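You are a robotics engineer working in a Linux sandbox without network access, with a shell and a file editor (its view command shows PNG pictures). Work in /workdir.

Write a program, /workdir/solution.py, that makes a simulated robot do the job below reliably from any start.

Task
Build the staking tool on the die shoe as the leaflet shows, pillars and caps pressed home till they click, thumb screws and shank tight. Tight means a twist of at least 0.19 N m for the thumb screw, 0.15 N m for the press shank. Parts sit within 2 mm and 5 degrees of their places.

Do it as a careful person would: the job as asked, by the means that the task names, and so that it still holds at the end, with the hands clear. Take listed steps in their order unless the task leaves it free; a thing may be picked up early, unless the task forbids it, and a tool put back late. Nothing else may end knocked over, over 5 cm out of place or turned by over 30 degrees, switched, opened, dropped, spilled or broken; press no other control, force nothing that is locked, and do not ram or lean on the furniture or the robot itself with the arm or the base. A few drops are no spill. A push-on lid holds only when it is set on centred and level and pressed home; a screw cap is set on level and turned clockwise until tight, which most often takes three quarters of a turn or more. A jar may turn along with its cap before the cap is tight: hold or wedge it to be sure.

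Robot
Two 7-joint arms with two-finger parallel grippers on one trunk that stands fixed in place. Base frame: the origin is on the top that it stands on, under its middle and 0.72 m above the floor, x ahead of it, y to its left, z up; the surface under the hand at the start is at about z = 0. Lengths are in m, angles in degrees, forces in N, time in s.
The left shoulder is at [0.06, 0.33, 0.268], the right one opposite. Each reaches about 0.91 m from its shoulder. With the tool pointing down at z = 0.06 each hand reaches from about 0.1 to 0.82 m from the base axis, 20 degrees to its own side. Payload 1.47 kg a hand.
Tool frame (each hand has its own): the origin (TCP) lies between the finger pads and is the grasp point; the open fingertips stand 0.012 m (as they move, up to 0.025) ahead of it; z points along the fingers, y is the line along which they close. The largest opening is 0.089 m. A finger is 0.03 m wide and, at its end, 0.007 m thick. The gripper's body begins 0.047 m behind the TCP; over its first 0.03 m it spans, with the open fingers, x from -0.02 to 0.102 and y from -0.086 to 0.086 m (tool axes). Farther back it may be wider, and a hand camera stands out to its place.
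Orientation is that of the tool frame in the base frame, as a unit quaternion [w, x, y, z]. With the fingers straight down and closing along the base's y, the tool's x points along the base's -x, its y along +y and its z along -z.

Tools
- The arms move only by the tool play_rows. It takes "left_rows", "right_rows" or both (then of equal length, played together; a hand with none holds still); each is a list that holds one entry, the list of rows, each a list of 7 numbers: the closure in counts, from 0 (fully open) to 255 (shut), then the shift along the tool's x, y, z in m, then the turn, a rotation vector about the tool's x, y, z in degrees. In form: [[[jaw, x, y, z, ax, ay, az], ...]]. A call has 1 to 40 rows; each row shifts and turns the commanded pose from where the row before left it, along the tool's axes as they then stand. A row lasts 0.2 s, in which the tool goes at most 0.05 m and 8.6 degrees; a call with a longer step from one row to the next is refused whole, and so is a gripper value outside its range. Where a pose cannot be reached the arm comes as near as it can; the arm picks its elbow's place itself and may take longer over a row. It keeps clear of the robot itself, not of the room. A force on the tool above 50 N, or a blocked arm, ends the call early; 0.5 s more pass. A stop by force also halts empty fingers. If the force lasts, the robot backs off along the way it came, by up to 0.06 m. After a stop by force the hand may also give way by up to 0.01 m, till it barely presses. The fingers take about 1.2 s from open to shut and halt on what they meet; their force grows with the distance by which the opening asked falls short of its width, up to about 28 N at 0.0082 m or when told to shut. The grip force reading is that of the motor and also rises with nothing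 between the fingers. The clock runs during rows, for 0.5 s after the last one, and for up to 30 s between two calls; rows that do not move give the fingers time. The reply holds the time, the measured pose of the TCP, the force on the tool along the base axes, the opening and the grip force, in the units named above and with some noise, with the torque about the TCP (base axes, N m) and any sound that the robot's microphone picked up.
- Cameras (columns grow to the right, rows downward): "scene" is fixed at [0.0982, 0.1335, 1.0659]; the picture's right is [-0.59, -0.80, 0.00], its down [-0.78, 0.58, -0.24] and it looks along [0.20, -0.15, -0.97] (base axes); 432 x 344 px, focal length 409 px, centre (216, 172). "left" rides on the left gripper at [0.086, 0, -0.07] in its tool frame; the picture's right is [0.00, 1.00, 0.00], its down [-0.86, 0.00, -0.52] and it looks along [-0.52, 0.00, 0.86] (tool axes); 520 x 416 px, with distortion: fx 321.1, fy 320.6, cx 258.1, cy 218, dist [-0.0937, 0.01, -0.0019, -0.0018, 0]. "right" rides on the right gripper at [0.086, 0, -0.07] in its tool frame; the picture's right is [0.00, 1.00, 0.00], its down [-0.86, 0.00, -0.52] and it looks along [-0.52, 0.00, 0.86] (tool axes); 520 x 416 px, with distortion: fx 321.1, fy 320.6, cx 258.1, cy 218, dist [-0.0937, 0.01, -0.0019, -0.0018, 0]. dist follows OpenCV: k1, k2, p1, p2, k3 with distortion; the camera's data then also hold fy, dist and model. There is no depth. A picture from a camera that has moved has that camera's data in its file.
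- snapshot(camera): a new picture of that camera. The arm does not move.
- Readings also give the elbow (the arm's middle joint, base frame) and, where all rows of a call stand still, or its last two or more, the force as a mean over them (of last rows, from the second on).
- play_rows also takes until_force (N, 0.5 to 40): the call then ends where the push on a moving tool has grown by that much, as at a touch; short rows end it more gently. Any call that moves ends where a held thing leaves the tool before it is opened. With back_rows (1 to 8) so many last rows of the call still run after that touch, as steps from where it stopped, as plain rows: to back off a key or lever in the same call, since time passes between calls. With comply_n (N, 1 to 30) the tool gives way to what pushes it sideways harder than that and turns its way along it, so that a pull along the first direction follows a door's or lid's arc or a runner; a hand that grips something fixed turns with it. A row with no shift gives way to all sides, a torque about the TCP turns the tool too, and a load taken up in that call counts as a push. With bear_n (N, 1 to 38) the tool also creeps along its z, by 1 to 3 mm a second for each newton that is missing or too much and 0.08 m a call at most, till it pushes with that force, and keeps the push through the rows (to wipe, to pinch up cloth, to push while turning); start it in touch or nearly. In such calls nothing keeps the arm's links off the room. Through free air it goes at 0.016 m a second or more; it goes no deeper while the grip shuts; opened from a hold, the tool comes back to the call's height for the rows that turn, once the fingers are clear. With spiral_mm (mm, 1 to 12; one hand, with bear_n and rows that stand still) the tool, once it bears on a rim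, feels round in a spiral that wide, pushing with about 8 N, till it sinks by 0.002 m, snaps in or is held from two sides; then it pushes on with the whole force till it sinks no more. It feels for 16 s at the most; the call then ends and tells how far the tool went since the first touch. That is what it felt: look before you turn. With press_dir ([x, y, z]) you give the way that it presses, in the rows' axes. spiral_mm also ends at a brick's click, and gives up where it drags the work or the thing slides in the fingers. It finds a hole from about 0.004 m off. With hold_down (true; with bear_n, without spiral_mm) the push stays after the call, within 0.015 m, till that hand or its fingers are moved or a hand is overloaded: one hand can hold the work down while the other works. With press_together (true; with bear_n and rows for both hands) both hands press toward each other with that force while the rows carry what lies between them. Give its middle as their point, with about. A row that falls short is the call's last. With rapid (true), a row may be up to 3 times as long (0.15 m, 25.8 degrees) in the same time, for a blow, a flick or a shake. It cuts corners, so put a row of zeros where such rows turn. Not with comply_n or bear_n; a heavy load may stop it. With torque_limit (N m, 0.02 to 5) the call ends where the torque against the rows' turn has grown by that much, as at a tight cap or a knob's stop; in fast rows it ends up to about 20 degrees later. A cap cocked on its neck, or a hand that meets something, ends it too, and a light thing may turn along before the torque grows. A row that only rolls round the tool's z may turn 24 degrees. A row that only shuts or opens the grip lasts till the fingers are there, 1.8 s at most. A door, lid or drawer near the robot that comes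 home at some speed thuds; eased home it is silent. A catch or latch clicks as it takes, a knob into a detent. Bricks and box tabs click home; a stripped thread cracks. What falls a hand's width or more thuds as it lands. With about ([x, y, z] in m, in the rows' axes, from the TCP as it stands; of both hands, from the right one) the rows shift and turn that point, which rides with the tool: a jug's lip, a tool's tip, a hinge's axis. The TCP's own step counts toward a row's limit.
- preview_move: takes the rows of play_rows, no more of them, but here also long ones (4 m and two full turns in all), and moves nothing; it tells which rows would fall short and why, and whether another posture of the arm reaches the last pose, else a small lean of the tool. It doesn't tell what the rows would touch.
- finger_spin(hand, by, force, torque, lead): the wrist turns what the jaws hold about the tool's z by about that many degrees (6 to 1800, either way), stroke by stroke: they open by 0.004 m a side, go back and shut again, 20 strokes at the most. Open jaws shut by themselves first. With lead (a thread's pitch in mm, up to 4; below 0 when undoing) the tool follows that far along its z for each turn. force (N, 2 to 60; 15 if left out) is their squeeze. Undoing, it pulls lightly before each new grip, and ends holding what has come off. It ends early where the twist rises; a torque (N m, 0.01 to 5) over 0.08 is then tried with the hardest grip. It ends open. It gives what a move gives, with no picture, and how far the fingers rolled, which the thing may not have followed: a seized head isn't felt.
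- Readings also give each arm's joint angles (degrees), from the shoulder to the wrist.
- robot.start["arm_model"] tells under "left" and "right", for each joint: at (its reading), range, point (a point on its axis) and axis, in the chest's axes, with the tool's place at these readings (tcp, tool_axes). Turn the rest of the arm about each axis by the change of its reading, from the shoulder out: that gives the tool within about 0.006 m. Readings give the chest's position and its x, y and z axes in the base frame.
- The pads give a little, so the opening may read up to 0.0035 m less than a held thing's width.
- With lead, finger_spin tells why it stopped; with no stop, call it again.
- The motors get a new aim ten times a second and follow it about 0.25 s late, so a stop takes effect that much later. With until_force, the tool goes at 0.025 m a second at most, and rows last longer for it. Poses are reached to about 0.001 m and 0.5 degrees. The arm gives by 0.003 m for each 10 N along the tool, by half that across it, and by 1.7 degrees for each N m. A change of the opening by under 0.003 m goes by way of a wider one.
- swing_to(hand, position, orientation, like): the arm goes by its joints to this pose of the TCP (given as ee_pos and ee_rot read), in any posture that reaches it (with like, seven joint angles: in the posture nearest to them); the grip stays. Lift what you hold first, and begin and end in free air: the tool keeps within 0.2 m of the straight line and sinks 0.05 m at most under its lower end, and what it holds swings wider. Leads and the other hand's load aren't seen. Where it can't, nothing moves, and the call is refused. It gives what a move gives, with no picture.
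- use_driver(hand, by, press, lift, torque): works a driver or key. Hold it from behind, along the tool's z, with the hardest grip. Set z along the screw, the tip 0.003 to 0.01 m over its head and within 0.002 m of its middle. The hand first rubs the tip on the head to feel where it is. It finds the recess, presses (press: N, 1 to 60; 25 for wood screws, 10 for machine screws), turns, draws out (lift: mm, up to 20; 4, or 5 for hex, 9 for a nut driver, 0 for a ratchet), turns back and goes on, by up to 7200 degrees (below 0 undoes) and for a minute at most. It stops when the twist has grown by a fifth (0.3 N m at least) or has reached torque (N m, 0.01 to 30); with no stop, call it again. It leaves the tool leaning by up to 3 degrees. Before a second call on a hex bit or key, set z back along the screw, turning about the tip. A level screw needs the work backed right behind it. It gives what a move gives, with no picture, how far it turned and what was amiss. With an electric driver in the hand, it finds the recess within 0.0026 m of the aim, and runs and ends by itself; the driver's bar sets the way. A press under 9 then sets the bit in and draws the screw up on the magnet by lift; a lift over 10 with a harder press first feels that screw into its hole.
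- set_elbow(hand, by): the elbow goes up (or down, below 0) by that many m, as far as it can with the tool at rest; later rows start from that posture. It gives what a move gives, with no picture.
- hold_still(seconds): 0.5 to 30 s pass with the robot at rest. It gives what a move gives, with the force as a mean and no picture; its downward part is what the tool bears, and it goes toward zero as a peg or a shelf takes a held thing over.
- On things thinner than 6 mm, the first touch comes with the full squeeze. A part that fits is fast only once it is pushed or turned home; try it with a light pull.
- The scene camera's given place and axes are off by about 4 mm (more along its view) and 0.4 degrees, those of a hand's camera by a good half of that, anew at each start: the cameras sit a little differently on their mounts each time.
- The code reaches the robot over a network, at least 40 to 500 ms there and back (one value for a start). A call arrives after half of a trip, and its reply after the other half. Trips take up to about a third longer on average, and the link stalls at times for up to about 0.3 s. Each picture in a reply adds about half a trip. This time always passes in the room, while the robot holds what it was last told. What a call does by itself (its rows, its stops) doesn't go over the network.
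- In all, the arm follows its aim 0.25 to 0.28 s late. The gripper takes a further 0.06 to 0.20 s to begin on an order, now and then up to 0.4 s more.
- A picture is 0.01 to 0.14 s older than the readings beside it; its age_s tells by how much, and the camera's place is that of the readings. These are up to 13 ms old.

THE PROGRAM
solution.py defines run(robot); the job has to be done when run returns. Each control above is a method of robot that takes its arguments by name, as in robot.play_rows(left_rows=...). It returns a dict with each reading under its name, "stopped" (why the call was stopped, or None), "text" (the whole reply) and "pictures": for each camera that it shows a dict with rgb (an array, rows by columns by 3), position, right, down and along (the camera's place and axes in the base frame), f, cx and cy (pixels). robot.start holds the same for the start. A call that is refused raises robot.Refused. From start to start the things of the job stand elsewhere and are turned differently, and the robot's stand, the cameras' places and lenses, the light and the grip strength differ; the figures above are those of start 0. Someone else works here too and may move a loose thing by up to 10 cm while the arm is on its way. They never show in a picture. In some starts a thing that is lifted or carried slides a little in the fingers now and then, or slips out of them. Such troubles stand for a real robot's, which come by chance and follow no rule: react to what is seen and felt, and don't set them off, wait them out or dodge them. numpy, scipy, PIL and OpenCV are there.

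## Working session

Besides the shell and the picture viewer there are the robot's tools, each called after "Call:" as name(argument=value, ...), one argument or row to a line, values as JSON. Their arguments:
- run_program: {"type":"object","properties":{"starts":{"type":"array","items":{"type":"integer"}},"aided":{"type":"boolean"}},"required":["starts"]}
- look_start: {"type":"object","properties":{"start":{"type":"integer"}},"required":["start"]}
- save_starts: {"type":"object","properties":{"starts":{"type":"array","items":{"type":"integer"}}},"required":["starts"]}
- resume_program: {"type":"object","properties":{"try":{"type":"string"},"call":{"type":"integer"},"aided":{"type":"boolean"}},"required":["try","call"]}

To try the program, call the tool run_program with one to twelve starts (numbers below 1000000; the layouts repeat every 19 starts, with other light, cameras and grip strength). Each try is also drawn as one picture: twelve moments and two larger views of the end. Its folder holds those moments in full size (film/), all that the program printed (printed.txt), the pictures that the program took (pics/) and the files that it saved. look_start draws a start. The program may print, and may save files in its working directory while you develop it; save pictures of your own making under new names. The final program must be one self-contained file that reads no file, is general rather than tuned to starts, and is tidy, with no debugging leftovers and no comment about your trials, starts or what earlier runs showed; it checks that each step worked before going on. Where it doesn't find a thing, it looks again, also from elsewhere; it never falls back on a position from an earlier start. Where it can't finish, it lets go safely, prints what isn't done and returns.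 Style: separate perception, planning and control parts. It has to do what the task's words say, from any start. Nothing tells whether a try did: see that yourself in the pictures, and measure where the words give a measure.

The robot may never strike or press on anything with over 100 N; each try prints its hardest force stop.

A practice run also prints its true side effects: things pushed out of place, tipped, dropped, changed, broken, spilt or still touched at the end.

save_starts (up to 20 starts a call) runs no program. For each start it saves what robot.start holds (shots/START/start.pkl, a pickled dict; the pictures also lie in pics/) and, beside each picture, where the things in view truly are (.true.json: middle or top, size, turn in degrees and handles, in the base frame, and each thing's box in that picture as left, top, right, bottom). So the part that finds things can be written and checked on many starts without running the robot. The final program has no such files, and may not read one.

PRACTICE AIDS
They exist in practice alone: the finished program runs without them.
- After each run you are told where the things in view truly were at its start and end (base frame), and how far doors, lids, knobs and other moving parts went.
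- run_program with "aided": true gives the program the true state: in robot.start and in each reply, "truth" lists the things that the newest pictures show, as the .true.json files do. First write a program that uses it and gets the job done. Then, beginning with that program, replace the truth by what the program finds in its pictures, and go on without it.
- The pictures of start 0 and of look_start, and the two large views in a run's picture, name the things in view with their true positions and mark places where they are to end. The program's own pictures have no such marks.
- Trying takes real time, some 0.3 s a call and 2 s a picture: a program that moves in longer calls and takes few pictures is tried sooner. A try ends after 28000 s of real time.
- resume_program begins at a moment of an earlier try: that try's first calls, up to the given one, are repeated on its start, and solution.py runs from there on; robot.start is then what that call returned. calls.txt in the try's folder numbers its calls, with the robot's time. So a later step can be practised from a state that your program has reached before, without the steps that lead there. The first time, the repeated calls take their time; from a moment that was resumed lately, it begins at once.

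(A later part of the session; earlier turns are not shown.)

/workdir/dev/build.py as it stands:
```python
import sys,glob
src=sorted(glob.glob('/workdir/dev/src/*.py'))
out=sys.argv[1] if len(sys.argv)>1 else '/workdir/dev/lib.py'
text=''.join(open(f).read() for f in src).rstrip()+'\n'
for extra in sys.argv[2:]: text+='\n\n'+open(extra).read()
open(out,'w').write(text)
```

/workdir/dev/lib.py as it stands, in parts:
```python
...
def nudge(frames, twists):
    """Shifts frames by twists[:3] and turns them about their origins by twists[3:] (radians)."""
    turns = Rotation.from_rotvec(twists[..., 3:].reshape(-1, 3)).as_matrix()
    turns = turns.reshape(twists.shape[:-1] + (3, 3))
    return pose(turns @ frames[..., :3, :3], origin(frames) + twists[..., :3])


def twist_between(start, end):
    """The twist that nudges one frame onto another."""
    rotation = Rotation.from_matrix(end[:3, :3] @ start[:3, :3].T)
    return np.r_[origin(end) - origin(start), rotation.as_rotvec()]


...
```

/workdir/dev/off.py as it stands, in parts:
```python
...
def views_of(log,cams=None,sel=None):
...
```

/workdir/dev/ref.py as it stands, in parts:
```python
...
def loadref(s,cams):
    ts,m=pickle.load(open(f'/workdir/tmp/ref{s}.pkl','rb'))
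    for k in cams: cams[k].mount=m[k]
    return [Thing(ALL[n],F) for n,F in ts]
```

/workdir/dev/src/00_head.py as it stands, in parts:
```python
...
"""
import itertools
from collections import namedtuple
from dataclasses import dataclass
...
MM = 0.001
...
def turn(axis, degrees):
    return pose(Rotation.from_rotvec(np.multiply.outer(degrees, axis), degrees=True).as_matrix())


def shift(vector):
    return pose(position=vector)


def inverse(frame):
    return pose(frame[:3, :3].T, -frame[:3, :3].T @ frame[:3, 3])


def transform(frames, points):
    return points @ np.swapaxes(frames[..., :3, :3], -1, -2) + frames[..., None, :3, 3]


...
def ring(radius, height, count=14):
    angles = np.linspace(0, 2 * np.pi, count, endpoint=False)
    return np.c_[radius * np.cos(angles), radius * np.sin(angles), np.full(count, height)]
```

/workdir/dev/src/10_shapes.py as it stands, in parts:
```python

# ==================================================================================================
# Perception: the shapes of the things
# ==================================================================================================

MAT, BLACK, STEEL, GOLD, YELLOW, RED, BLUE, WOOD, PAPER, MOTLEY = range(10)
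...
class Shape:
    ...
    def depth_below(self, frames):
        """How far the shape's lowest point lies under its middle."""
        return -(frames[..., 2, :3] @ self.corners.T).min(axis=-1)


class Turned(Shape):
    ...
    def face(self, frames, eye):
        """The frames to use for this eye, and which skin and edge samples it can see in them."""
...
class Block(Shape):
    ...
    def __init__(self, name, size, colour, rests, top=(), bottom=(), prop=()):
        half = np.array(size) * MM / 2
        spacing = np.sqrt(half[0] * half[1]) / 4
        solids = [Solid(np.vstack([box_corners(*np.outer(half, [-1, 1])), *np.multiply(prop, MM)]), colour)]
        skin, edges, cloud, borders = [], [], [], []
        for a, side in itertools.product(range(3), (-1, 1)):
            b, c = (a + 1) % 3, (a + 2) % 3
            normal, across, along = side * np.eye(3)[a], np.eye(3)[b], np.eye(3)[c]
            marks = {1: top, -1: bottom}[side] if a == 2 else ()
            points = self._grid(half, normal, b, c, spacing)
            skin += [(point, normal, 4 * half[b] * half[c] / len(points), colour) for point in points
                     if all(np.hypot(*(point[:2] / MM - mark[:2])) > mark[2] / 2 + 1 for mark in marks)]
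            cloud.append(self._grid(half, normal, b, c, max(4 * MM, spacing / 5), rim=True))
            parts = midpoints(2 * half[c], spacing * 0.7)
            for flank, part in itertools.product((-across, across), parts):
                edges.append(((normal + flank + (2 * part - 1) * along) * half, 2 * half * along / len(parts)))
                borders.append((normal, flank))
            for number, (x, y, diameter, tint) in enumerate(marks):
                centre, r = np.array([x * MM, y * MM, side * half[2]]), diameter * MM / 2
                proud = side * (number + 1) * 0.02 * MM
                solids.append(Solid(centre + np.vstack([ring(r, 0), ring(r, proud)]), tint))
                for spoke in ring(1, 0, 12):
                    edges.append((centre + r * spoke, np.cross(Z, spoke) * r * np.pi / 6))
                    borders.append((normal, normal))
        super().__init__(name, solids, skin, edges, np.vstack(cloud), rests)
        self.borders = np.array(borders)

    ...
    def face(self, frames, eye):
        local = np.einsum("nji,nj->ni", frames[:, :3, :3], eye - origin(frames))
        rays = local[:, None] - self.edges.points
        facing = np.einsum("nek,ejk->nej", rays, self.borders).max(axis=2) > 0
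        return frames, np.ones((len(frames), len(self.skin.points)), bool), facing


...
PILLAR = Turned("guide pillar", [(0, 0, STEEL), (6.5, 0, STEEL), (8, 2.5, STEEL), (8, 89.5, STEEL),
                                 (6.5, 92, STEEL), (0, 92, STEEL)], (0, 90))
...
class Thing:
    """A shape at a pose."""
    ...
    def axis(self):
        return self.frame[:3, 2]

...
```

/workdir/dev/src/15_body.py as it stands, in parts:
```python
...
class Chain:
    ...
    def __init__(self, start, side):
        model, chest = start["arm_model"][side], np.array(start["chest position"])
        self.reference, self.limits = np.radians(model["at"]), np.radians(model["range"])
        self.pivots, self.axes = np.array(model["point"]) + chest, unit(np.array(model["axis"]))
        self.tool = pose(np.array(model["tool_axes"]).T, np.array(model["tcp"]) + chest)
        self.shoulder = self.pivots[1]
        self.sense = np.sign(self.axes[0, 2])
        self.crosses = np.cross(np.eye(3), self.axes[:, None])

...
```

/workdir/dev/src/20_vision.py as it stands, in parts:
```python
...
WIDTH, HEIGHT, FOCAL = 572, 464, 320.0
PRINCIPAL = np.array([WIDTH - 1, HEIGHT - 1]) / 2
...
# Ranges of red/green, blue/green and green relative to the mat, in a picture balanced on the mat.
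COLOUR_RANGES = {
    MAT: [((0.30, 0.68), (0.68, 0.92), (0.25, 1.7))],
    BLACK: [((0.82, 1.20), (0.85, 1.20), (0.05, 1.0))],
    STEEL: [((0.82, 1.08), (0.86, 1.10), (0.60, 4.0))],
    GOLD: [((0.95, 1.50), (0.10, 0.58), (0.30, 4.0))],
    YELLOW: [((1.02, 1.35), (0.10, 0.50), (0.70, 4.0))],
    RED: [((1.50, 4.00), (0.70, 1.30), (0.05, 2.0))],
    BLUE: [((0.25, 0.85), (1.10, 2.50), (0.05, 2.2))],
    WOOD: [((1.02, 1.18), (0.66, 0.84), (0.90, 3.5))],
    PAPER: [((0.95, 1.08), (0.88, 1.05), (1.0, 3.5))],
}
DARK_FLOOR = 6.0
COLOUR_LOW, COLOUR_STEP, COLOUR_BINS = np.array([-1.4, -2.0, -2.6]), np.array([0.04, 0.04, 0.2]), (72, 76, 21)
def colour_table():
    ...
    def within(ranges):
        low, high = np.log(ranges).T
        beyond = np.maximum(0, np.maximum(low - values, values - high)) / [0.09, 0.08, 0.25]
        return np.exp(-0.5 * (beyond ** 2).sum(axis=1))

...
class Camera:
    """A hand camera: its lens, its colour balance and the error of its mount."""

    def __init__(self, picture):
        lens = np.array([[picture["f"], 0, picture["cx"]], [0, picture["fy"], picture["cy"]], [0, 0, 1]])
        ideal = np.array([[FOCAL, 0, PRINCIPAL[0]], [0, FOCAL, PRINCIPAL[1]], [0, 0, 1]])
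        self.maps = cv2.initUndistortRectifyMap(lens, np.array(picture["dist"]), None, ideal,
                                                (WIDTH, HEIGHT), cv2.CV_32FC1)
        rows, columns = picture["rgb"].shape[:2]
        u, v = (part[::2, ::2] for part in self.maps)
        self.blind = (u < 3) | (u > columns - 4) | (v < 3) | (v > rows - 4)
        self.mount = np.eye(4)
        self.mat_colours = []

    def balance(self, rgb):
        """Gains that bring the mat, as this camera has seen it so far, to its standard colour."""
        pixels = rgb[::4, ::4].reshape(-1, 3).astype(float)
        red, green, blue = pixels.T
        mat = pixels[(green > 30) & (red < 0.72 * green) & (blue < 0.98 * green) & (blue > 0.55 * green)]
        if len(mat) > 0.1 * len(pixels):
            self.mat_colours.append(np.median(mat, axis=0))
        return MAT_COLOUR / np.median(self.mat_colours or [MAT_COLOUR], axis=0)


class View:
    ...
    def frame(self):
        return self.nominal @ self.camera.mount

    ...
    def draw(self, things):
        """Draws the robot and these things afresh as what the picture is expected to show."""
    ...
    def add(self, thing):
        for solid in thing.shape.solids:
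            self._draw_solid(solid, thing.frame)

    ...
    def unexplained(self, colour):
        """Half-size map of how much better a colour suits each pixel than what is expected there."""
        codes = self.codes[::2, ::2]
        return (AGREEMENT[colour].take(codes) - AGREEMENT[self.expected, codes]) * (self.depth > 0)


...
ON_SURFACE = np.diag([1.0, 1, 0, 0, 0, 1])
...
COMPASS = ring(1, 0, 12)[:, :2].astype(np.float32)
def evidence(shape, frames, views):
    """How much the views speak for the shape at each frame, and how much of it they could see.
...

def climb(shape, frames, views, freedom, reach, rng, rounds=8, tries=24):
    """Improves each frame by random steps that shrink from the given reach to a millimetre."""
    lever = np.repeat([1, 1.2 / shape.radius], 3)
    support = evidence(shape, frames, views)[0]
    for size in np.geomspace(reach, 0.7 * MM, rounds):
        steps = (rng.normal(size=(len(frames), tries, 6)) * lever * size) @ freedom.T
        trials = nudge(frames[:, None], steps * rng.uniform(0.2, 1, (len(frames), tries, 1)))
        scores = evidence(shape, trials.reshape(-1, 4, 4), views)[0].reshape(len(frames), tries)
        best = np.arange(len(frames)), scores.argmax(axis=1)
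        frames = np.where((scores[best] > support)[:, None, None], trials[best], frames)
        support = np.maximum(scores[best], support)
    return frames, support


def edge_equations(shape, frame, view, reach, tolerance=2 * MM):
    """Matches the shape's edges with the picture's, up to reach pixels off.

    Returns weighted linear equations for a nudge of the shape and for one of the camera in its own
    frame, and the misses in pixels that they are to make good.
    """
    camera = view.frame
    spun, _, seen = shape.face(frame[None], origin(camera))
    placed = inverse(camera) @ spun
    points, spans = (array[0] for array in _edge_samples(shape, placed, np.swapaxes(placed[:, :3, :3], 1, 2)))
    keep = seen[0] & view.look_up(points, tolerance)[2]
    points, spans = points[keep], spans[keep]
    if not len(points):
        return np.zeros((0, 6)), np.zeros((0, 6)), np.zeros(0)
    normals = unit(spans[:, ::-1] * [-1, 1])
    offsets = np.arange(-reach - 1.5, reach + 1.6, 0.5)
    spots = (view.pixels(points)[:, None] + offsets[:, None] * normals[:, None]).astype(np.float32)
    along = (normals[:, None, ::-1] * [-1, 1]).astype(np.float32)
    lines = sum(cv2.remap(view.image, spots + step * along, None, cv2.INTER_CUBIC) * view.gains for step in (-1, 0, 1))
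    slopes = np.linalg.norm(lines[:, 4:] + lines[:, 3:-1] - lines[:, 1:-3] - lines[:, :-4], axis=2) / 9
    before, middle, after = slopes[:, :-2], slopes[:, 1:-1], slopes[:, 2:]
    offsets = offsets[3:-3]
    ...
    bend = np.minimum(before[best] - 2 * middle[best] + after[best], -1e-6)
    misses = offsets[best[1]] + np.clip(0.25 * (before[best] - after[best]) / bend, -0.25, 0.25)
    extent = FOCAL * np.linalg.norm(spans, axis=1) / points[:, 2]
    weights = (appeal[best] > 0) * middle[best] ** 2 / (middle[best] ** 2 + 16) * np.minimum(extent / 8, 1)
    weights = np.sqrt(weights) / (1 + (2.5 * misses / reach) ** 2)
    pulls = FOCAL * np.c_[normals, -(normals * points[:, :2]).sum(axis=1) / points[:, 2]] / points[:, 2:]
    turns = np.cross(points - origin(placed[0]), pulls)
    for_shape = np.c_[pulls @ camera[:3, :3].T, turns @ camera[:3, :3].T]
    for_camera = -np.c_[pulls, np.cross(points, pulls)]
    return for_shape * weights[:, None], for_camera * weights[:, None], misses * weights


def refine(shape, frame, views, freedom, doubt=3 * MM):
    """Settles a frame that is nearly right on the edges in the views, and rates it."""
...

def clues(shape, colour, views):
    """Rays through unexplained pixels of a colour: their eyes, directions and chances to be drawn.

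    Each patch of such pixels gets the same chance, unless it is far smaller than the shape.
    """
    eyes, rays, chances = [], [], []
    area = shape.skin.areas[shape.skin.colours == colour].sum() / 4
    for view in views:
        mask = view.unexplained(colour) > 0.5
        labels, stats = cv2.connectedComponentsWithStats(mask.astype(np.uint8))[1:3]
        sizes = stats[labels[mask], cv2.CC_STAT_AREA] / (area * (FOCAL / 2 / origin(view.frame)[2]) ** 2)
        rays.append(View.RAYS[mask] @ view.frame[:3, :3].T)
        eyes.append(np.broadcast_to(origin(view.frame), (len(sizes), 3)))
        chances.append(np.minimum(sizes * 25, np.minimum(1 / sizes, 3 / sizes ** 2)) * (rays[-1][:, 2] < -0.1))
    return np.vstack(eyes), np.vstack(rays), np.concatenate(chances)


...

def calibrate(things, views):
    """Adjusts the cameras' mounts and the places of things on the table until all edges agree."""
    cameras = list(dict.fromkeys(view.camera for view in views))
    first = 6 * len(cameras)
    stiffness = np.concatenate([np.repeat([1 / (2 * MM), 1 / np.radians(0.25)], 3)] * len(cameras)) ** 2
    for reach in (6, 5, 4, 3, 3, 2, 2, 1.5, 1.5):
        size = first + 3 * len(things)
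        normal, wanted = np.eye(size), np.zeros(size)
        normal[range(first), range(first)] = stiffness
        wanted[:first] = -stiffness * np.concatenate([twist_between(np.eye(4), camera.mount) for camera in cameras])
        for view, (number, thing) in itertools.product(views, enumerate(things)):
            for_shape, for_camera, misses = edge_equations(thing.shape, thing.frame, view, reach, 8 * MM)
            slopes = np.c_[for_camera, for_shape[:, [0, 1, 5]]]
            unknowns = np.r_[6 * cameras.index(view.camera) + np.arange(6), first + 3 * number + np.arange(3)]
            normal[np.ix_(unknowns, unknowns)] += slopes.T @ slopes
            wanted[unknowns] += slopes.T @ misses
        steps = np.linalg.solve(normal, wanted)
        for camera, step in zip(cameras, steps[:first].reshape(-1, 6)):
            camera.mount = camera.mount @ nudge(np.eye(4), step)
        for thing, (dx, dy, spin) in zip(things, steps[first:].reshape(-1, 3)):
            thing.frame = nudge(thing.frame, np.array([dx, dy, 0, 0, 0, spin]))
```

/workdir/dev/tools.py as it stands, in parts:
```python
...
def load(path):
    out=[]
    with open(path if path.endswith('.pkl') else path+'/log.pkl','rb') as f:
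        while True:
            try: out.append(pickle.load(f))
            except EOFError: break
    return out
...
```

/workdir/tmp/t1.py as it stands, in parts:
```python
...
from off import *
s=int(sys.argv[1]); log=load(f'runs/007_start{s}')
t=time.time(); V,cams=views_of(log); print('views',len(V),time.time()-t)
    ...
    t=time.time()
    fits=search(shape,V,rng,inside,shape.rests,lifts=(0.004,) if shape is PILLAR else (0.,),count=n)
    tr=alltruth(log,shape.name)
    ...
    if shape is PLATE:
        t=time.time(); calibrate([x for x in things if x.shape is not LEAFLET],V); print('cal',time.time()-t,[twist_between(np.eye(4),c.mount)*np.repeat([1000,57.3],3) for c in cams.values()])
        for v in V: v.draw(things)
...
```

View /workdir/tmp/m.png

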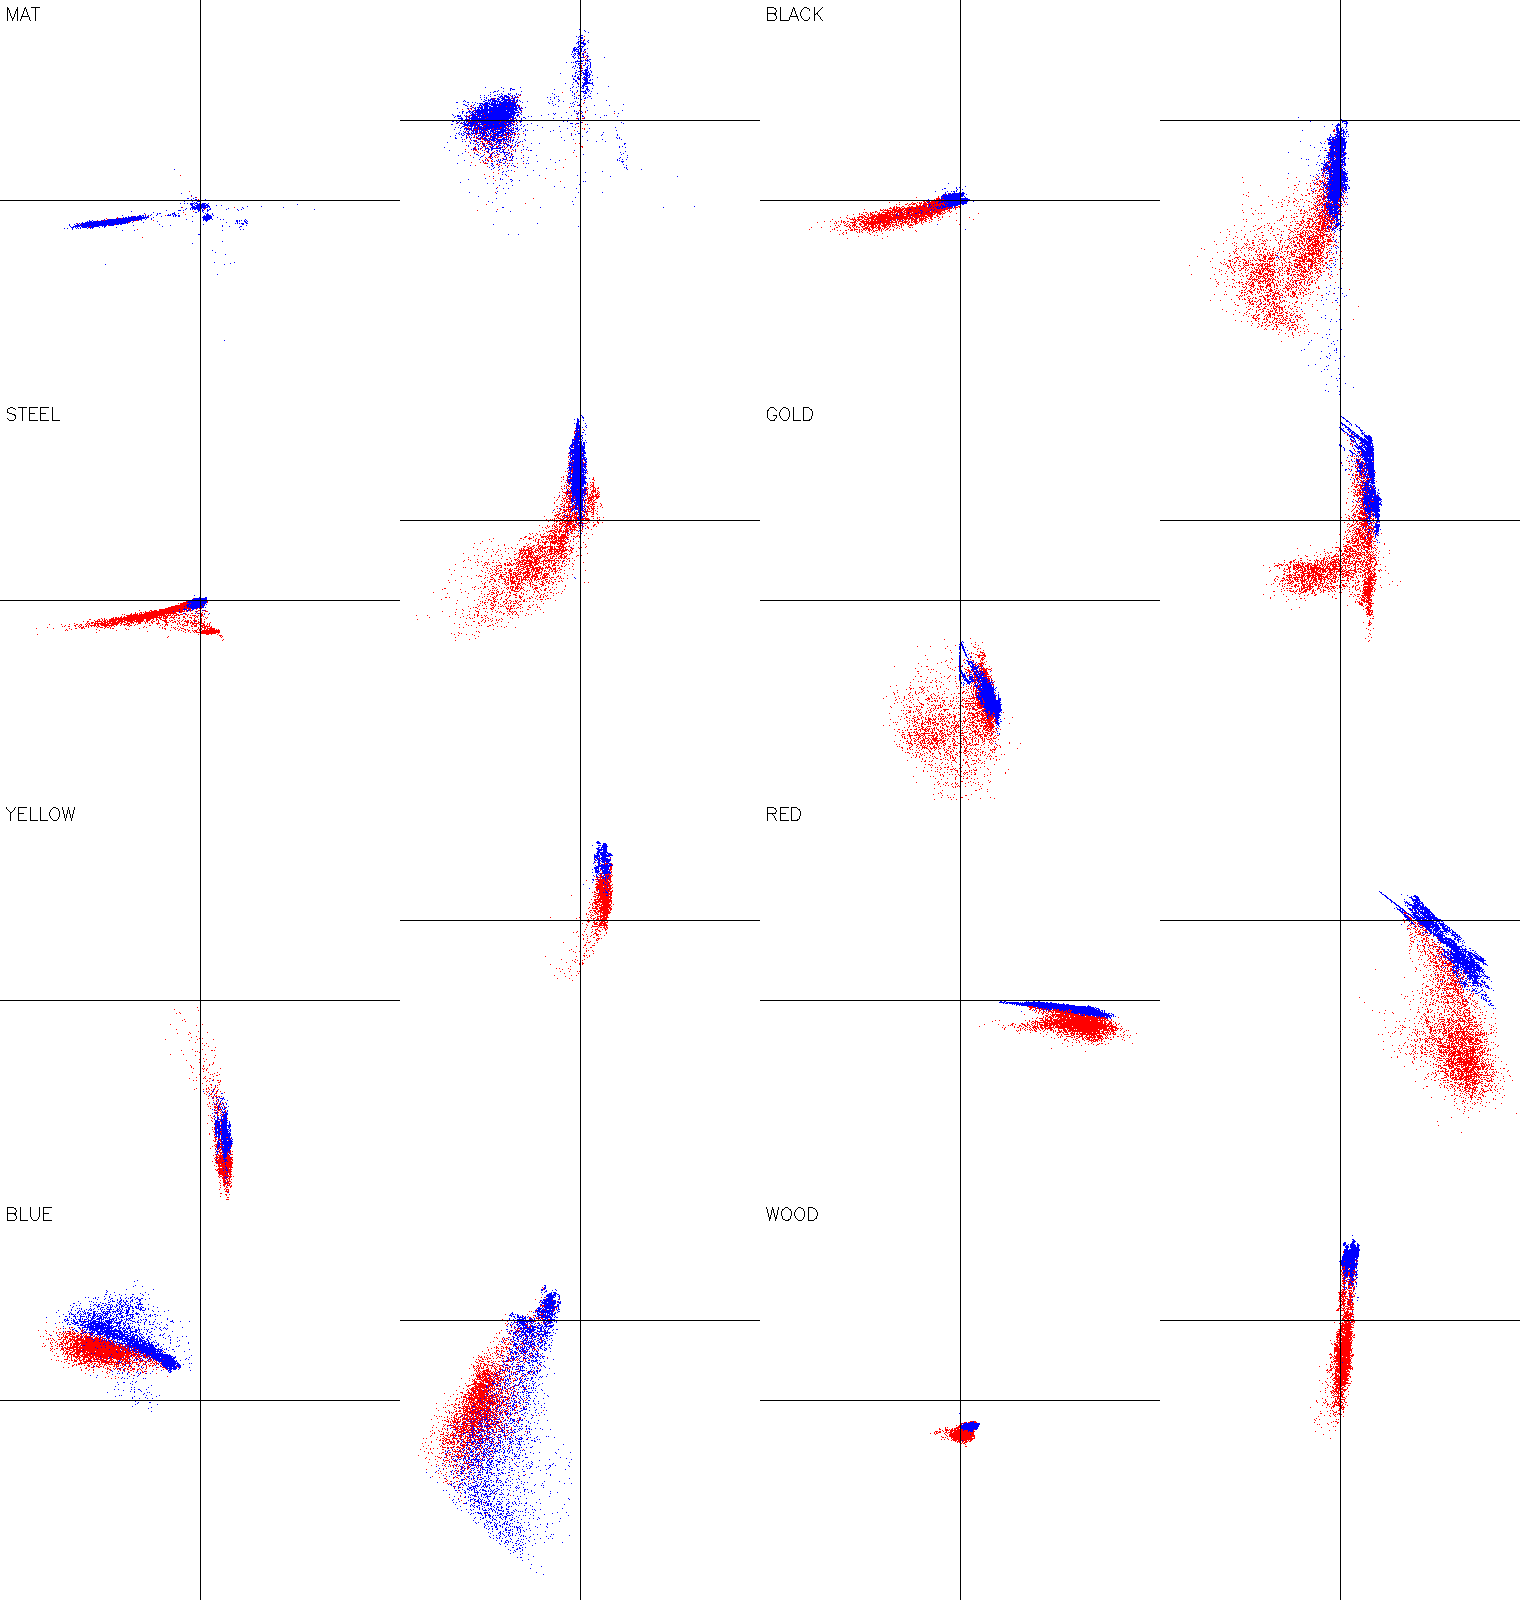

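```bash
cd /workdir; cat > tmp/a.py <<'E'
import sys; sys.path.insert(0,'dev')
from ref import *
def cal(things,views,tilt):
    cam=views[0].camera; n=9+3*len(things)
    for reach in (3,3,2,2,1.5,1.5,1.5):
        N=np.eye(n)*1e-3; b=np.zeros(n); rs=[]
        if not tilt: N[7,7]=N[8,8]=1e14
        for v in views:
            for k,t in enumerate(things):
                A,C,m=edge_equations(t.shape,t.frame,v,reach,8*MM)
                p=t.position-[0.3,0,0]
                J=np.c_[C,A[:,2],A[:,3]+A[:,2]*p[1],A[:,4]-A[:,2]*p[0],A[:,[0,1,5]]]
                u=np.r_[np.arange(9),9+3*k+np.arange(3)]
                N[np.ix_(u,u)]+=J.T@J; b[u]+=J.T@m; rs.append(m)
        x=np.linalg.solve(N,b); cam.mount=cam.mount@nudge(np.eye(4),x[:6])
        for k,t in enumerate(things):
            p=t.position-[0.3,0,0]; d=x[9+3*k:12+3*k]
            t.frame=nudge(t.frame,np.array([d[0],d[1],x[6]+x[7]*p[1]-x[8]*p[0],x[7],x[8],d[2]]))
    return np.concatenate(rs).std(),np.sqrt(np.diag(np.linalg.inv(N)))[:12]*0.3*np.repeat([1000,57.3,1000,1000],3)
for s in map(int,sys.argv[1:]):
    log=load(f'runs/007_start{s}'); V,cams=views_of(log); things=loadref(s,cams)
    for v in V: v.draw(things)
    print(s,log[0][2]['chest position'],log[0][2]['chest axes'])
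    for side in cams:
        T=[Thing(t.shape,t.frame.copy()) for t in things if isinstance(t.shape,Block)]
        r=cal(T,[v for v in V if v.side==side],True)
        print(s,side,T[0].position*1000,'tilt',T[0].axis[:2]*57.3,'yaw %.2f'%np.degrees(np.arctan2(T[0].frame[1,0],T[0].frame[0,0])),twist_between(np.eye(4),cams[side].mount)*np.repeat([1000,57.3],3),'rms %.2f'%r[0])
print(r[1])
E
export OMP_NUM_THREADS=1 OPENBLAS_NUM_THREADS=1; (python tmp/a.py 1 2 3 > tmp/o1.txt 2>&1 &  python tmp/a.py 5 6 16 > tmp/o5.txt 2>&1; wait); cat tmp/o1.txt tmp/o5.txt; grep -h -A12 -E "===== (stop post|guide pillar)" runs/008_start*/out.txt | grep -E "^bear8" | cut -c1-110 | head -24
```

```text
1 [0.0, 0.0, 0.2681] [[1.0, -0.0002, 0.0], [0.0002, 1.0, 0.0], [0.0, 0.0, 1.0]]
1 left [317.3  200.31  11.16] tilt [-0.04 -0.06] yaw 90.01 [-0.03  0.71 -0.39  0.12  0.25  0.16] rms 0.16
1 right [317.14 199.81   9.15] tilt [-0.27  0.  ] yaw 90.04 [-1.11  0.85 -5.36 -0.08  0.18  0.07] rms 0.16
2 [0.0002, 0.0002, 0.2681] [[1.0, -0.0002, 0.0], [0.0002, 1.0, 0.0], [0.0, 0.0, 1.0]]
2 left [317.71  49.73  10.46] tilt [-0.12 -0.05] yaw 90.02 [-0.21  1.29 -0.6   0.07  0.05  0.07] rms 0.16
2 right [317.96  49.47   9.3 ] tilt [-0.13  0.04] yaw 89.96 [ 0.56 -0.55  1.19 -0.46 -0.14  0.  ] rms 0.16
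3 [-0.0001, -0.0, 0.2679] [[1.0, -0.0002, 0.0], [0.0002, 1.0, 0.0], [0.0, 0.0, 1.0]]
3 left [218.46 150.51  10.27] tilt [-0.05 -0.07] yaw 89.96 [-2.58 -0.72 -2.55  0.1   0.32  0.13] rms 0.16
3 right [218.04 150.65   9.45] tilt [-0.15 -0.03] yaw 90.00 [-0.02  1.21  1.24 -0.09 -0.14 -0.17] rms 0.17
[0.05 0.05 0.06 0.01 0.01 0.01 0.06 0.19 0.24 0.01 0.02 0.25]
5 [-0.0001, 0.0, 0.2677] [[1.0, -0.0002, 0.0], [0.0002, 1.0, 0.0], [0.0, 0.0, 1.0]]
5 left [268.16 149.43  10.15] tilt [-0.13 -0.1 ] yaw 90.01 [ 1.51 -3.84  2.33 -0.04  0.24 -0.07] rms 0.17
5 right [268.39 149.4    9.69] tilt [-0.06  0.04] yaw 89.94 [-0.61  0.84  1.84 -0.31 -0.08  0.06] rms 0.17
6 [-0.0, -0.0, 0.2679] [[1.0, -0.0002, 0.0], [0.0002, 1.0, 0.0], [0.0, 0.0, 1.0]]
6 left [317.4  -49.68  10.83] tilt [-0.08 -0.07] yaw 89.99 [-0.41  2.99 -1.21 -0.14  0.11  0.32] rms 0.16
6 right [317.07 -49.81   9.08] tilt [-0.04  0.06] yaw 90.02 [ 1.61  0.69 -2.73  0.08  0.13  0.03] rms 0.16
16 [0.0001, 0.0, 0.268] [[1.0, -0.0002, 0.0], [0.0002, 1.0, 0.0], [0.0, 0.0, 1.0]]
16 left [ 318.45 -149.91   10.06] tilt [-0.09 -0.04] yaw 89.98 [ 2.43  2.09 -4.42 -0.18 -0.03  0.04] rms 0.16
16 right [ 318.18 -149.51    9.11] tilt [-0.08  0.01] yaw 90.00 [-0.48 -2.22 -1.5   0.26  0.04 -0.05] rms 0.16
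[0.04 0.05 0.07 0.01 0.01 0.01 0.07 0.17 0.28 0.01 0.01 0.2 ]
bear8 zb=3.9   t=135.3 p=[319.7 -96.1  75.2] F=[-4.2, -1.4, 7.9] T=[-0.03, 0.25, 0.01] w=0.0145 g=27.7 {}
bear8 zb=3.7   t=171.4 p=[318.6  -3.7  72.1] F=[-0.8, 0.4, 7.3] T=[-0.03, 0.09, 0.0] w=0.015 g=28.2 {}
bear8 zb=4.2   t=200.4 p=[ 318.1 -121.   101.4] F=[-3.4, 0.1, 4.9] T=[0.02, 0.06, 0.0] w=0.0161 g=27.6 {}
bear8 zb=4.1   t=243.2 p=[318.3  21.9 100.7] F=[-3.3, 0.2, 4.4] T=[0.03, 0.03, -0.02] w=0.0161 g=27.0 {}
bear8 zb=3.7   t=112.6 p=[ 318.5 -196.5   72.9] F=[-1.3, 1.4, 6.1] T=[0.04, 0.08, 0.02] w=0.0149 g=28.1 {}
bear8 zb=4.3   t=151.0 p=[ 318.  -221.9  101.6] F=[-3.7, 3.3, 7.5] T=[0.15, 0.14, 0.02] w=0.0161 g=27.3 {}
bear8 zb=4.0   t=191.4 p=[318.1 -77.2 100.7] F=[-3.3, 3.4, 5.2] T=[0.08, 0.12, 0.03] w=0.016 g=27.7 {}
bear8 zb=4.1   t=118.6 p=[318.7   1.5  72.7] F=[-2.2, 0.9, 8.4] T=[0.1, 0.12, 0.0] w=0.0147 g=25.7 {}
bear8 zb=3.8   t=155.4 p=[318.   98.3  72.2] F=[-1.3, -1.1, 7.3] T=[-0.04, 0.05, -0.01] w=0.0146 g=26.4 {}
bear8 zb=3.8   t=191.5 p=[318.1 -22.  101. ] F=[-2.8, 4.5, 7.0] T=[0.1, 0.06, -0.02] w=0.0158 g=25.7 {}
bear8 zb=4.3   t=233.8 p=[317.9 122.  101.2] F=[-2.6, 0.7, 6.9] T=[0.01, 0.12, -0.03] w=0.0161 g=26.1 {'stops 
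bear8 zb=3.6   t=137.1 p=[269.  103.1  72.9] F=[-2.3, 1.2, 8.1] T=[0.07, 0.12, 0.0] w=0.0152 g=28.7 {}
bear8 zb=3.8   t=168.8 p=[269.  198.2  72.6] F=[-2.1, -0.5, 7.7] T=[0.0, 0.09, 0.01] w=0.0147 g=28.5 {}
bear8 zb=4.0   t=199.6 p=[268.1  78.6 101.3] F=[-3.6, 3.8, 9.1] T=[0.08, 0.1, -0.03] w=0.0157 g=27.9 {}
bear8 zb=4.9   t=238.2 p=[268.4 221.4 102.5] F=[-9.1, 0.3, 8.3] T=[0.02, 0.14, -0.01] w=0.0159 g=27.1 {'heard'
bear8 zb=3.9   t=136.7 p=[319.  -95.3  73.3] F=[-1.2, 0.4, 6.9] T=[-0.03, 0.11, 0.03] w=0.0147 g=28.1 {'stops 
bear8 zb=19.6  t=175.1 p=[ 320.4 -123.5  116.9] F=[-1.3, -0.1, 7.0] T=[0.07, 0.07, 0.02] w=0.0157 g=27.9 {'sto
bear8 zb=4.1   t=234.5 p=[318.5  20.9 100.8] F=[-6.2, 1.3, 6.3] T=[0.08, 0.16, -0.01] w=0.0159 g=28.2 {'stops 
```

```bash
cd /workdir; python - <<'E'
p='dev/src/20_vision.py'; s=open(p).read()
a=s.index("COLOUR_RANGES = {"); b=s.index("DARK_FLOOR =")
s=s[:a]+'''COLOUR_RANGES = {
    MAT: [((0.38, 0.64), (0.74, 0.86), (0.45, 1.5))],
    BLACK: [((0.85, 1.08), (0.92, 1.10), (0.05, 0.88)), ((0.45, 1.0), (0.75, 1.05), (0.05, 0.34))],
    STEEL: [((0.86, 1.05), (0.91, 1.04), (0.80, 4.0))],
    GOLD: [((0.68, 1.36), (0.14, 0.55), (0.40, 4.0))],
    YELLOW: [((1.05, 1.30), (0.12, 0.38), (0.75, 4.0))],
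    RED: [((1.40, 3.60), (0.68, 1.02), (0.12, 1.6))],
    BLUE: [((0.30, 0.85), (1.25, 2.80), (0.08, 1.5))],
    WOOD: [((0.97, 1.16), (0.67, 0.81), (0.45, 3.0))],
    PAPER: [((0.95, 1.08), (0.88, 1.03), (1.10, 4.0))],
}
'''+s[b:]
s=s.replace("/ [0.09, 0.08, 0.25]","/ [0.08, 0.06, 0.22]")
s=s.replace('''"""A hand camera: its lens, its colour balance and the error of its mount."""''','''"""A hand camera: its lens, its colour balance, the error of its mount and that of its arm."""''')
s=s.replace("        self.mount = np.eye(4)\n","        self.mount, self.bias = np.eye(4), np.zeros(3)\n")
s=s.replace("        return self.nominal @ self.camera.mount","        return shift(self.camera.bias) @ self.nominal @ self.camera.mount")
s=s.replace("for_camera = -np.c_[pulls, np.cross(points, pulls)]","for_camera = -np.c_[pulls, np.cross(points, pulls), for_shape[:, :3]]")
s=s.replace("return np.zeros((0, 6)), np.zeros((0, 6)), np.zeros(0)","return np.zeros((0, 6)), np.zeros((0, 9)), np.zeros(0)")
s=s.replace('''    Returns weighted linear equations for a nudge of the shape and for one of the camera in its own
    frame, and the misses''','''    Returns weighted linear equations for a nudge of the shape and for a change of the camera's mount
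    and bias, and the misses''')
a=s.index("def calibrate(")
s=s[:a]+'''def calibrate(things, views):
    """Adjusts the cameras' errors and the places of things on the table until all edges agree."""
    cameras = list(dict.fromkeys(view.camera for view in views))
    first = 9 * len(cameras)
    stiffness = np.tile(np.repeat([3 * MM, np.radians(0.3), 0.5 * MM], 3), len(cameras)) ** -2
    for reach in (9, 9, 7, 7, 5, 5, 4, 3, 3, 2, 2, 1.5, 1.5):
        errors = np.concatenate([np.r_[twist_between(np.eye(4), camera.mount), camera.bias] for camera in cameras])
        normal = np.diag(np.r_[stiffness, np.ones(3 * len(things))])
        wanted = np.r_[-stiffness * errors, np.zeros(3 * len(things))]
        for view, (number, thing) in itertools.product(views, enumerate(things)):
            for_shape, for_camera, misses = edge_equations(thing.shape, thing.frame, view, reach, 12 * MM)
            slopes = np.c_[for_camera, for_shape[:, [0, 1, 5]]]
            unknowns = np.r_[9 * cameras.index(view.camera) + np.arange(9), first + 3 * number + np.arange(3)]
            normal[np.ix_(unknowns, unknowns)] += slopes.T @ slopes
            wanted[unknowns] += slopes.T @ misses
        steps = np.linalg.solve(normal, wanted)
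        for camera, step in zip(cameras, steps[:first].reshape(-1, 9)):
            camera.mount, camera.bias = camera.mount @ nudge(np.eye(4), step[:6]), camera.bias + step[6:]
        for thing, (dx, dy, spin) in zip(things, steps[first:].reshape(-1, 3)):
            thing.frame = nudge(thing.frame, np.array([dx, dy, 0, 0, 0, spin]))
'''
a=s.index("def clues("); b=s.index("def calibrate(")
s=s[:a]+'''def sweep(shape, rest, lift, grid, plans):
    """For each cell of the grid, the best frame of the shape resting there, and a rough score.

    The score sets what is seen of the shape from above against the margin around it.
    plans(colour, height) gives the unexplained colour of each cell.
    """
    laid = shift(Z * (lift + shape.depth_below(rest))) @ rest
    spun, seen, _ = shape.face(laid[None], Z)
    points, upward = transform(spun[0], shape.skin.points), shape.skin.normals @ spun[0, 2, :3]
    weights = np.where(seen[0] & (upward > 0.5), upward * shape.skin.areas, 0)
    weights /= weights.sum()
    outline = transform(laid, shape.corners)[:, :2]
    rim = outline[(outline @ COMPASS.T).argmax(axis=0)] + COMPASS * (2 * MM + grid.cell)
    margin = (rim + np.multiply.outer([0, 0.25, 0.5, 0.75], np.roll(rim, -1, axis=0) - rim)).reshape(-1, 2)
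    layers = np.c_[shape.skin.colours, np.round(points[:, 2] / (2.5 * grid.cell))]
    terms = [(plans(MOTLEY, weights @ points[:, 2]).clip(0), margin, np.full(len(margin), -1.5 / len(margin)))]
    for layer in np.unique(layers[weights > 0], axis=0):
        chosen = (layers == layer).all(axis=1) & (weights > 0)
        terms.append((plans(int(layer[0]), np.average(points[chosen, 2])), points[chosen, :2], weights[chosen]))
    round_from_above = isinstance(shape, Turned) and abs(rest[2, 2]) > 0.99
    yaws = np.arange(0, 360, 360 if round_from_above else 15)
    half = int(np.linalg.norm(margin, axis=1).max() / grid.cell) + 2
    scores = np.zeros((len(yaws), *grid.size), np.float32)
    for (score, spin), (plan, spots, shares) in itertools.product(zip(scores, turn(Z, yaws)), terms):
        kernel = np.zeros((2 * half + 1, 2 * half + 1), np.float32)
        np.add.at(kernel, tuple(np.round(spots @ spin[:2, :2].T / grid.cell).astype(int).T + half), shares)
        score += cv2.filter2D(plan, -1, kernel, borderType=cv2.BORDER_CONSTANT)
    best = scores.max(axis=0)
    peaks = np.nonzero((best > 0.05) & (best == cv2.dilate(best, np.ones((5, 5), np.uint8))))
    return shift(grid.points(np.transpose(peaks), 0)) @ turn(Z, yaws[scores[:, *peaks].argmax(axis=0)]) @ laid, best[peaks]


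def distinct(shape, frames, support, count):
    """The best supported frames that are not much alike."""
    marks = transform(frames, np.array([Z if isinstance(shape, Turned) else X + Y, np.zeros(3)]) * shape.radius)
    chosen, left = [], support > 0
    while left.any() and len(chosen) < count:
        chosen.append(np.where(left, support, -np.inf).argmax())
        left &= np.linalg.norm(marks - marks[chosen[-1]], axis=2).max(axis=1) > 0.6 * shape.radius
    return frames[chosen]


def search(shape, views, region, rests, lifts, freedom, count, rng):
    """Fits of the shape to what is unexplained in a region of the table, best first."""
    grid = Grid(region, max(2 * MM, shape.radius / 14))

    @functools.cache
    def plans(colour, height):
        total, number = grid.gather(views, [view.unexplained(colour) for view in views], height)
        return total / (number + 0.3)

    found = [sweep(shape, rest, lift, grid, lambda colour, height: plans(colour, round(height / grid.cell) * grid.cell))
             for rest in rests for lift in lifts]
    frames = distinct(shape, *map(np.concatenate, zip(*found)), 20 + 10 * count)
    for keep, reach in ((4 + 3 * count, 2 * grid.cell), (2 + 2 * count, grid.cell)):
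        if len(frames):
            frames = distinct(shape, frames, 9 + evidence(shape, frames, views)[0], keep)
            frames = climb(shape, frames, views, freedom, reach, rng)
    return sorted((refine(shape, frame, views, freedom) for frame in frames), key=lambda fit: -fit.support)


'''+s[b:]
s=s.replace('''def climb(shape, frames, views, freedom, reach, rng, rounds=8, tries=24):
    """Improves each frame by random steps that shrink from the given reach to a millimetre."""
    lever = np.repeat([1, 1.2 / shape.radius], 3)
    support = evidence(shape, frames, views)[0]
    for size in np.geomspace(reach, 0.7 * MM, rounds):''','''def climb(shape, frames, views, freedom, reach, rng, tries=14):
    """Improves each frame by random steps that shrink from the given reach to a millimetre."""
    lever = np.repeat([1, 1.2 / shape.radius], 3)
    support = evidence(shape, frames, views)[0]
    for size in np.geomspace(reach, 1 * MM, np.linalg.matrix_rank(freedom) + 1):''').replace('''        support = np.maximum(scores[best], support)
    return frames, support''','''        support = np.maximum(scores[best], support)
    return frames''')
s=s.replace('''

# ==================================================================================================
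# Perception: fitting shapes''','''

class Grid:
    """Square cells over a region of the table, which is given by its low and high corner."""

    def __init__(self, region, cell):
        self.low, self.cell = np.array(region[0]), cell
        self.size = tuple(int(length / cell) + 1 for length in np.subtract(region[1], region[0]))

    def points(self, cells, height):
        return np.c_[self.low + cells * self.cell, np.full(len(cells), height)]

    def gather(self, views, maps, height):
        """The sum of the views' half-size maps over each cell at a height, and how many see it."""
        total, number = np.zeros((2, *self.size), np.float32)
        rows, columns = (np.arange(count, dtype=np.float32) for count in self.size)
        lens = np.array([[FOCAL / 2, 0, PRINCIPAL[0] / 2], [0, FOCAL / 2, PRINCIPAL[1] / 2], [0, 0, 1]])
        cells = np.array([[0, self.cell, self.low[0]], [self.cell, 0, self.low[1]], [0, 0, height], [0, 0, 1]])
        for view, values in zip(views, maps):
            plane = (lens @ inverse(view.frame)[:3] @ cells).astype(np.float32)
            shown, limit = (cv2.warpPerspective(image, plane, self.size[::-1], flags=cv2.WARP_INVERSE_MAP)
                            for image in (values, view.depth))
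            depth = np.add.outer(plane[2, 1] * rows + plane[2, 2], plane[2, 0] * columns)
            seen = (depth > 0.03) & (depth < limit + 4 * MM)
            total += shown * seen
            number += seen
        return total, number


# ==================================================================================================
# Perception: fitting shapes''')
open(p,'w').write(s)
p='dev/src/00_head.py'; s=open(p).read()
s=s.replace("import itertools\n","import functools\nimport heapq\nimport itertools\n")
open(p,'w').write(s)
p='dev/src/10_shapes.py'; s=open(p).read()
s=s.replace('''                for spoke in ring(1, 0, 12):
''','''                if tint not in (colour, MOTLEY):
                    skin += [(centre + spot, normal, np.pi * r * r / 2, tint) for spot in ring(r * 0.83 if r > 5 * MM else r / 3, 0, 6)]
                for spoke in ring(1, 0, 12):
''')
open(p,'w').write(s)
p='tmp/t1.py'; s=open(p).read()
s=s.replace("search(shape,V,rng,inside,shape.rests,lifts=(0.004,) if shape is PILLAR else (0.,),count=n)","search(shape,V,((0.0,-0.75),(0.72,0.9)),shape.rests,(0.004,) if shape is PILLAR else (0.,),ON_SURFACE,n,rng)")
s=s.replace("twist_between(np.eye(4),c.mount)*np.repeat([1000,57.3],3)","np.r_[twist_between(np.eye(4),c.mount),c.bias]*np.repeat([1000,57.3,1000],3)")
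open(p,'w').write(s)
E
python dev/build.py
export OMP_NUM_THREADS=1 OPENBLAS_NUM_THREADS=1; (python tmp/t1.py 1 > tmp/o1.txt 2>&1 &  python tmp/t1.py 5 > tmp/o5.txt 2>&1; wait); cat tmp/o1.txt tmp/o5.txt
```

```text
views 22 2.5291836261749268
draw 0.19933009147644043
rack 2.0s 369,451 t0 s4.0 q0.54 e? | 686,-518 t0 s0.0 q0.00 e? | 722,-624 t0 s-0.0 q-0.08 e?
die shoe 2.0s 318,200 t0 s10.6 q0.57 e? | 494,787 t0 s0.0 q0.02 e? | 443,795 t0 s-0.0 q-0.05 e?
leaflet 2.5s 232,-506 t54 s-0.1 q-0.08 e? | 560,129 t54 s-0.2 q-0.29 e? | 674,-16 t54 s-0.2 q-0.28 e? | 739,-657 t54 s-0.2 q-1.20 e?
backing p 3.4s 380,35 t0 s6.2 q0.50 e0.9 | 380,36 t180 s5.8 q0.45 e0.9 | 2,-689 t0 s-0.2 q-0.30 e815.7
punch pla 3.4s 500,-201 t180 s2.9 q0.52 e5.0 | 503,-200 t0 s2.9 q0.52 e1.8 | 215,-784 t90 s-0.5 q-3.27 e652.5
cal 2.310580253601074 [array([-0.06,  0.44,  0.13,  0.08,  0.25,  0.17, -0.11, -0.23, -0.71]), array([-0.84,  1.06, -5.55, -0.04,  0.11,  0.08,  0.11,  0.23,  0.5 ])]
die sprin 4.8s 303,35 t0 s6.0 q0.85 e1.2 | 173,-8 t0 s2.6 q0.78 e1.1 | 167,-7 t90 s-0.3 q-0.05 e13.5 | 303,33 t90 s-1.1 q-0.12 e11.4
anvil blo 4.7s 405,-64 t0 s5.9 q0.82 e0.6 | 405,-64 t180 s5.3 q0.81 e0.7 | 279,755 t180 s0.4 q0.38 e829.2
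thumb scr 12.7s 429,234 t0 s6.8 q0.76 e0.9 | 376,253 t0 s6.1 q0.63 e0.9 | 578,575 t180 s0.1 q0.30 e371.7 | 567,566 t0 s0.1 q0.26 e358.9
stop post 5.6s 204,448 t0 s1.3 q0.64 e1.1 | 558,561 t0 s0.2 q0.55 e1.4 | 590,591 t88 s0.1 q0.56 e50.3 | 391,776 t88 s0.0 q0.13 e273.6
pillar ca 6.0s 154,185 t180 s7.8 q0.53 e0.8 | 154,186 t0 s7.6 q0.64 e0.8 | 214,71 t180 s5.7 q0.53 e0.7 | 214,71 t0 s5.5 q0.64 e0.6
guide pil 2.5s 422,485 t0 s0.5 q0.48 e0.6 | 422,535 t0 s0.4 q0.42 e0.7 | 438,718 t90 s0.2 q0.29 e187.7 | 473,716 t90 s0.1 q0.19 e191.6
press sha 5.4s 489,397 t90 s1.6 q0.44 e1.1 | 298,637 t90 s0.4 q0.31 e307.0 | 456,708 t90 s0.3 q0.35 e312.6
staking p 6.8s 200,208 t86 s6.3 q0.46 e1.2 | 451,150 t86 s4.5 q0.44 e1.2 | 398,779 t86 s0.2 q0.24 e603.7 | 482,721 t86 s-0.0 q-0.06 e572.8
dowel pin 4.1s 239,376 t0 s3.5 q0.60 e1.0 | 442,717 t90 s0.3 q0.33 e381.8 | 480,717 t90 s0.1 q0.15 e369.0 | 367,626 t90 s0.0 q0.03 e280.7
    MISSED [593. 366.  15.   0.  34.]
views 22 2.057014226913452
draw 0.21364760398864746
rack 2.3s 321,403 t0 s3.6 q0.45 e? | 518,-570 t0 s0.1 q0.04 e? | 688,-570 t0 s-0.1 q-0.19 e?
die shoe 2.5s 271,153 t0 s7.5 q0.39 e? | 527,278 t0 s0.3 q0.07 e? | 570,756 t0 s0.1 q0.28 e?
leaflet 2.6s 242,-553 t54 s0.2 q0.16 e779.3 | 563,-553 t54 s-0.2 q-0.20 e703.6 | 636,-700 t54 s-0.3 q-1.26 e852.2 | 112,-652 t54 s-0.3 q-0.52 e926.8
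    MISSED [577. 150. 133.   0. -90.]
backing p 3.6s 138,132 t0 s6.4 q0.45 e3.3 | 138,132 t180 s5.7 q0.39 e3.2 | -4,-505 t0 s0.1 q0.10 e649.7
punch pla 3.5s 369,-106 t180 s6.1 q0.58 e3.2 | 370,-106 t0 s6.0 q0.58 e4.0 | 529,697 t90 s-0.1 q-0.10 e821.0
cal 2.432851552963257 [array([ 0.23, -2.26,  3.07, -0.03,  0.2 , -0.08, -0.68, -0.77,  0.42]), array([-0.7 ,  0.93,  1.87, -0.29, -0.06,  0.04,  0.68,  0.77,  0.29])]
die sprin 4.7s 284,-21 t0 s4.5 q0.67 e0.8 | 116,-58 t0 s2.5 q0.80 e0.8 | 111,-61 t90 s-0.0 q-0.00 e12.5 | 282,-32 t90 s-0.7 q-0.09 e15.6
anvil blo 5.0s 286,-343 t0 s5.3 q0.85 e1.5 | 286,-343 t180 s4.9 q0.84 e1.5 | 241,739 t180 s0.1 q0.10 e1083.3
thumb scr 12.5s 180,299 t0 s3.0 q0.61 e1.4 | 269,268 t72 s2.8 q0.32 e1.5 | 269,242 t90 s0.8 q0.12 e26.0 | 599,719 t72 s0.1 q0.23 e559.9
stop post 6.0s 435,358 t0 s1.2 q0.48 e1.0 | 194,508 t0 s1.0 q0.60 e0.6 | 322,590 t88 s0.2 q0.09 e153.9 | 588,718 t88 s0.2 q0.41 e391.3
pillar ca 5.7s 346,88 t0 s7.7 q0.58 e1.2 | 346,88 t180 s7.7 q0.45 e1.2 | 329,-198 t180 s3.7 q0.53 e1.2 | 329,-198 t0 s3.5 q0.64 e1.2
guide pil 2.0s 374,435 t0 s0.5 q0.36 e0.8 | 374,485 t0 s0.4 q0.39 e0.9 | 524,717 t90 s0.2 q0.28 e279.7 | 487,723 t90 s0.2 q0.29 e266.3
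press sha 5.3s 398,576 t0 s1.2 q0.59 e1.0 | 321,587 t90 s0.3 q0.13 e78.1 | 251,587 t90 s0.3 q0.13 e147.5
staking p 6.6s 430,122 t86 s3.6 q0.37 e1.7 | 402,26 t86 s3.6 q0.40 e1.0 | 593,723 t86 s0.2 q0.41 e623.4 | 582,724 t86 s0.1 q0.16 e621.1
dowel pin 4.0s 588,725 t90 s0.3 q0.60 e406.6 | 560,724 t90 s0.2 q0.31 e382.3 | 383,672 t90 s-0.0 q-0.02 e211.0 | 587,703 t0 s-0.1 q-0.18 e395.2
    MISSED [237. 520.  15.   0. -29.]
    MISSED [383.  89.  15.   0.  99.]
```

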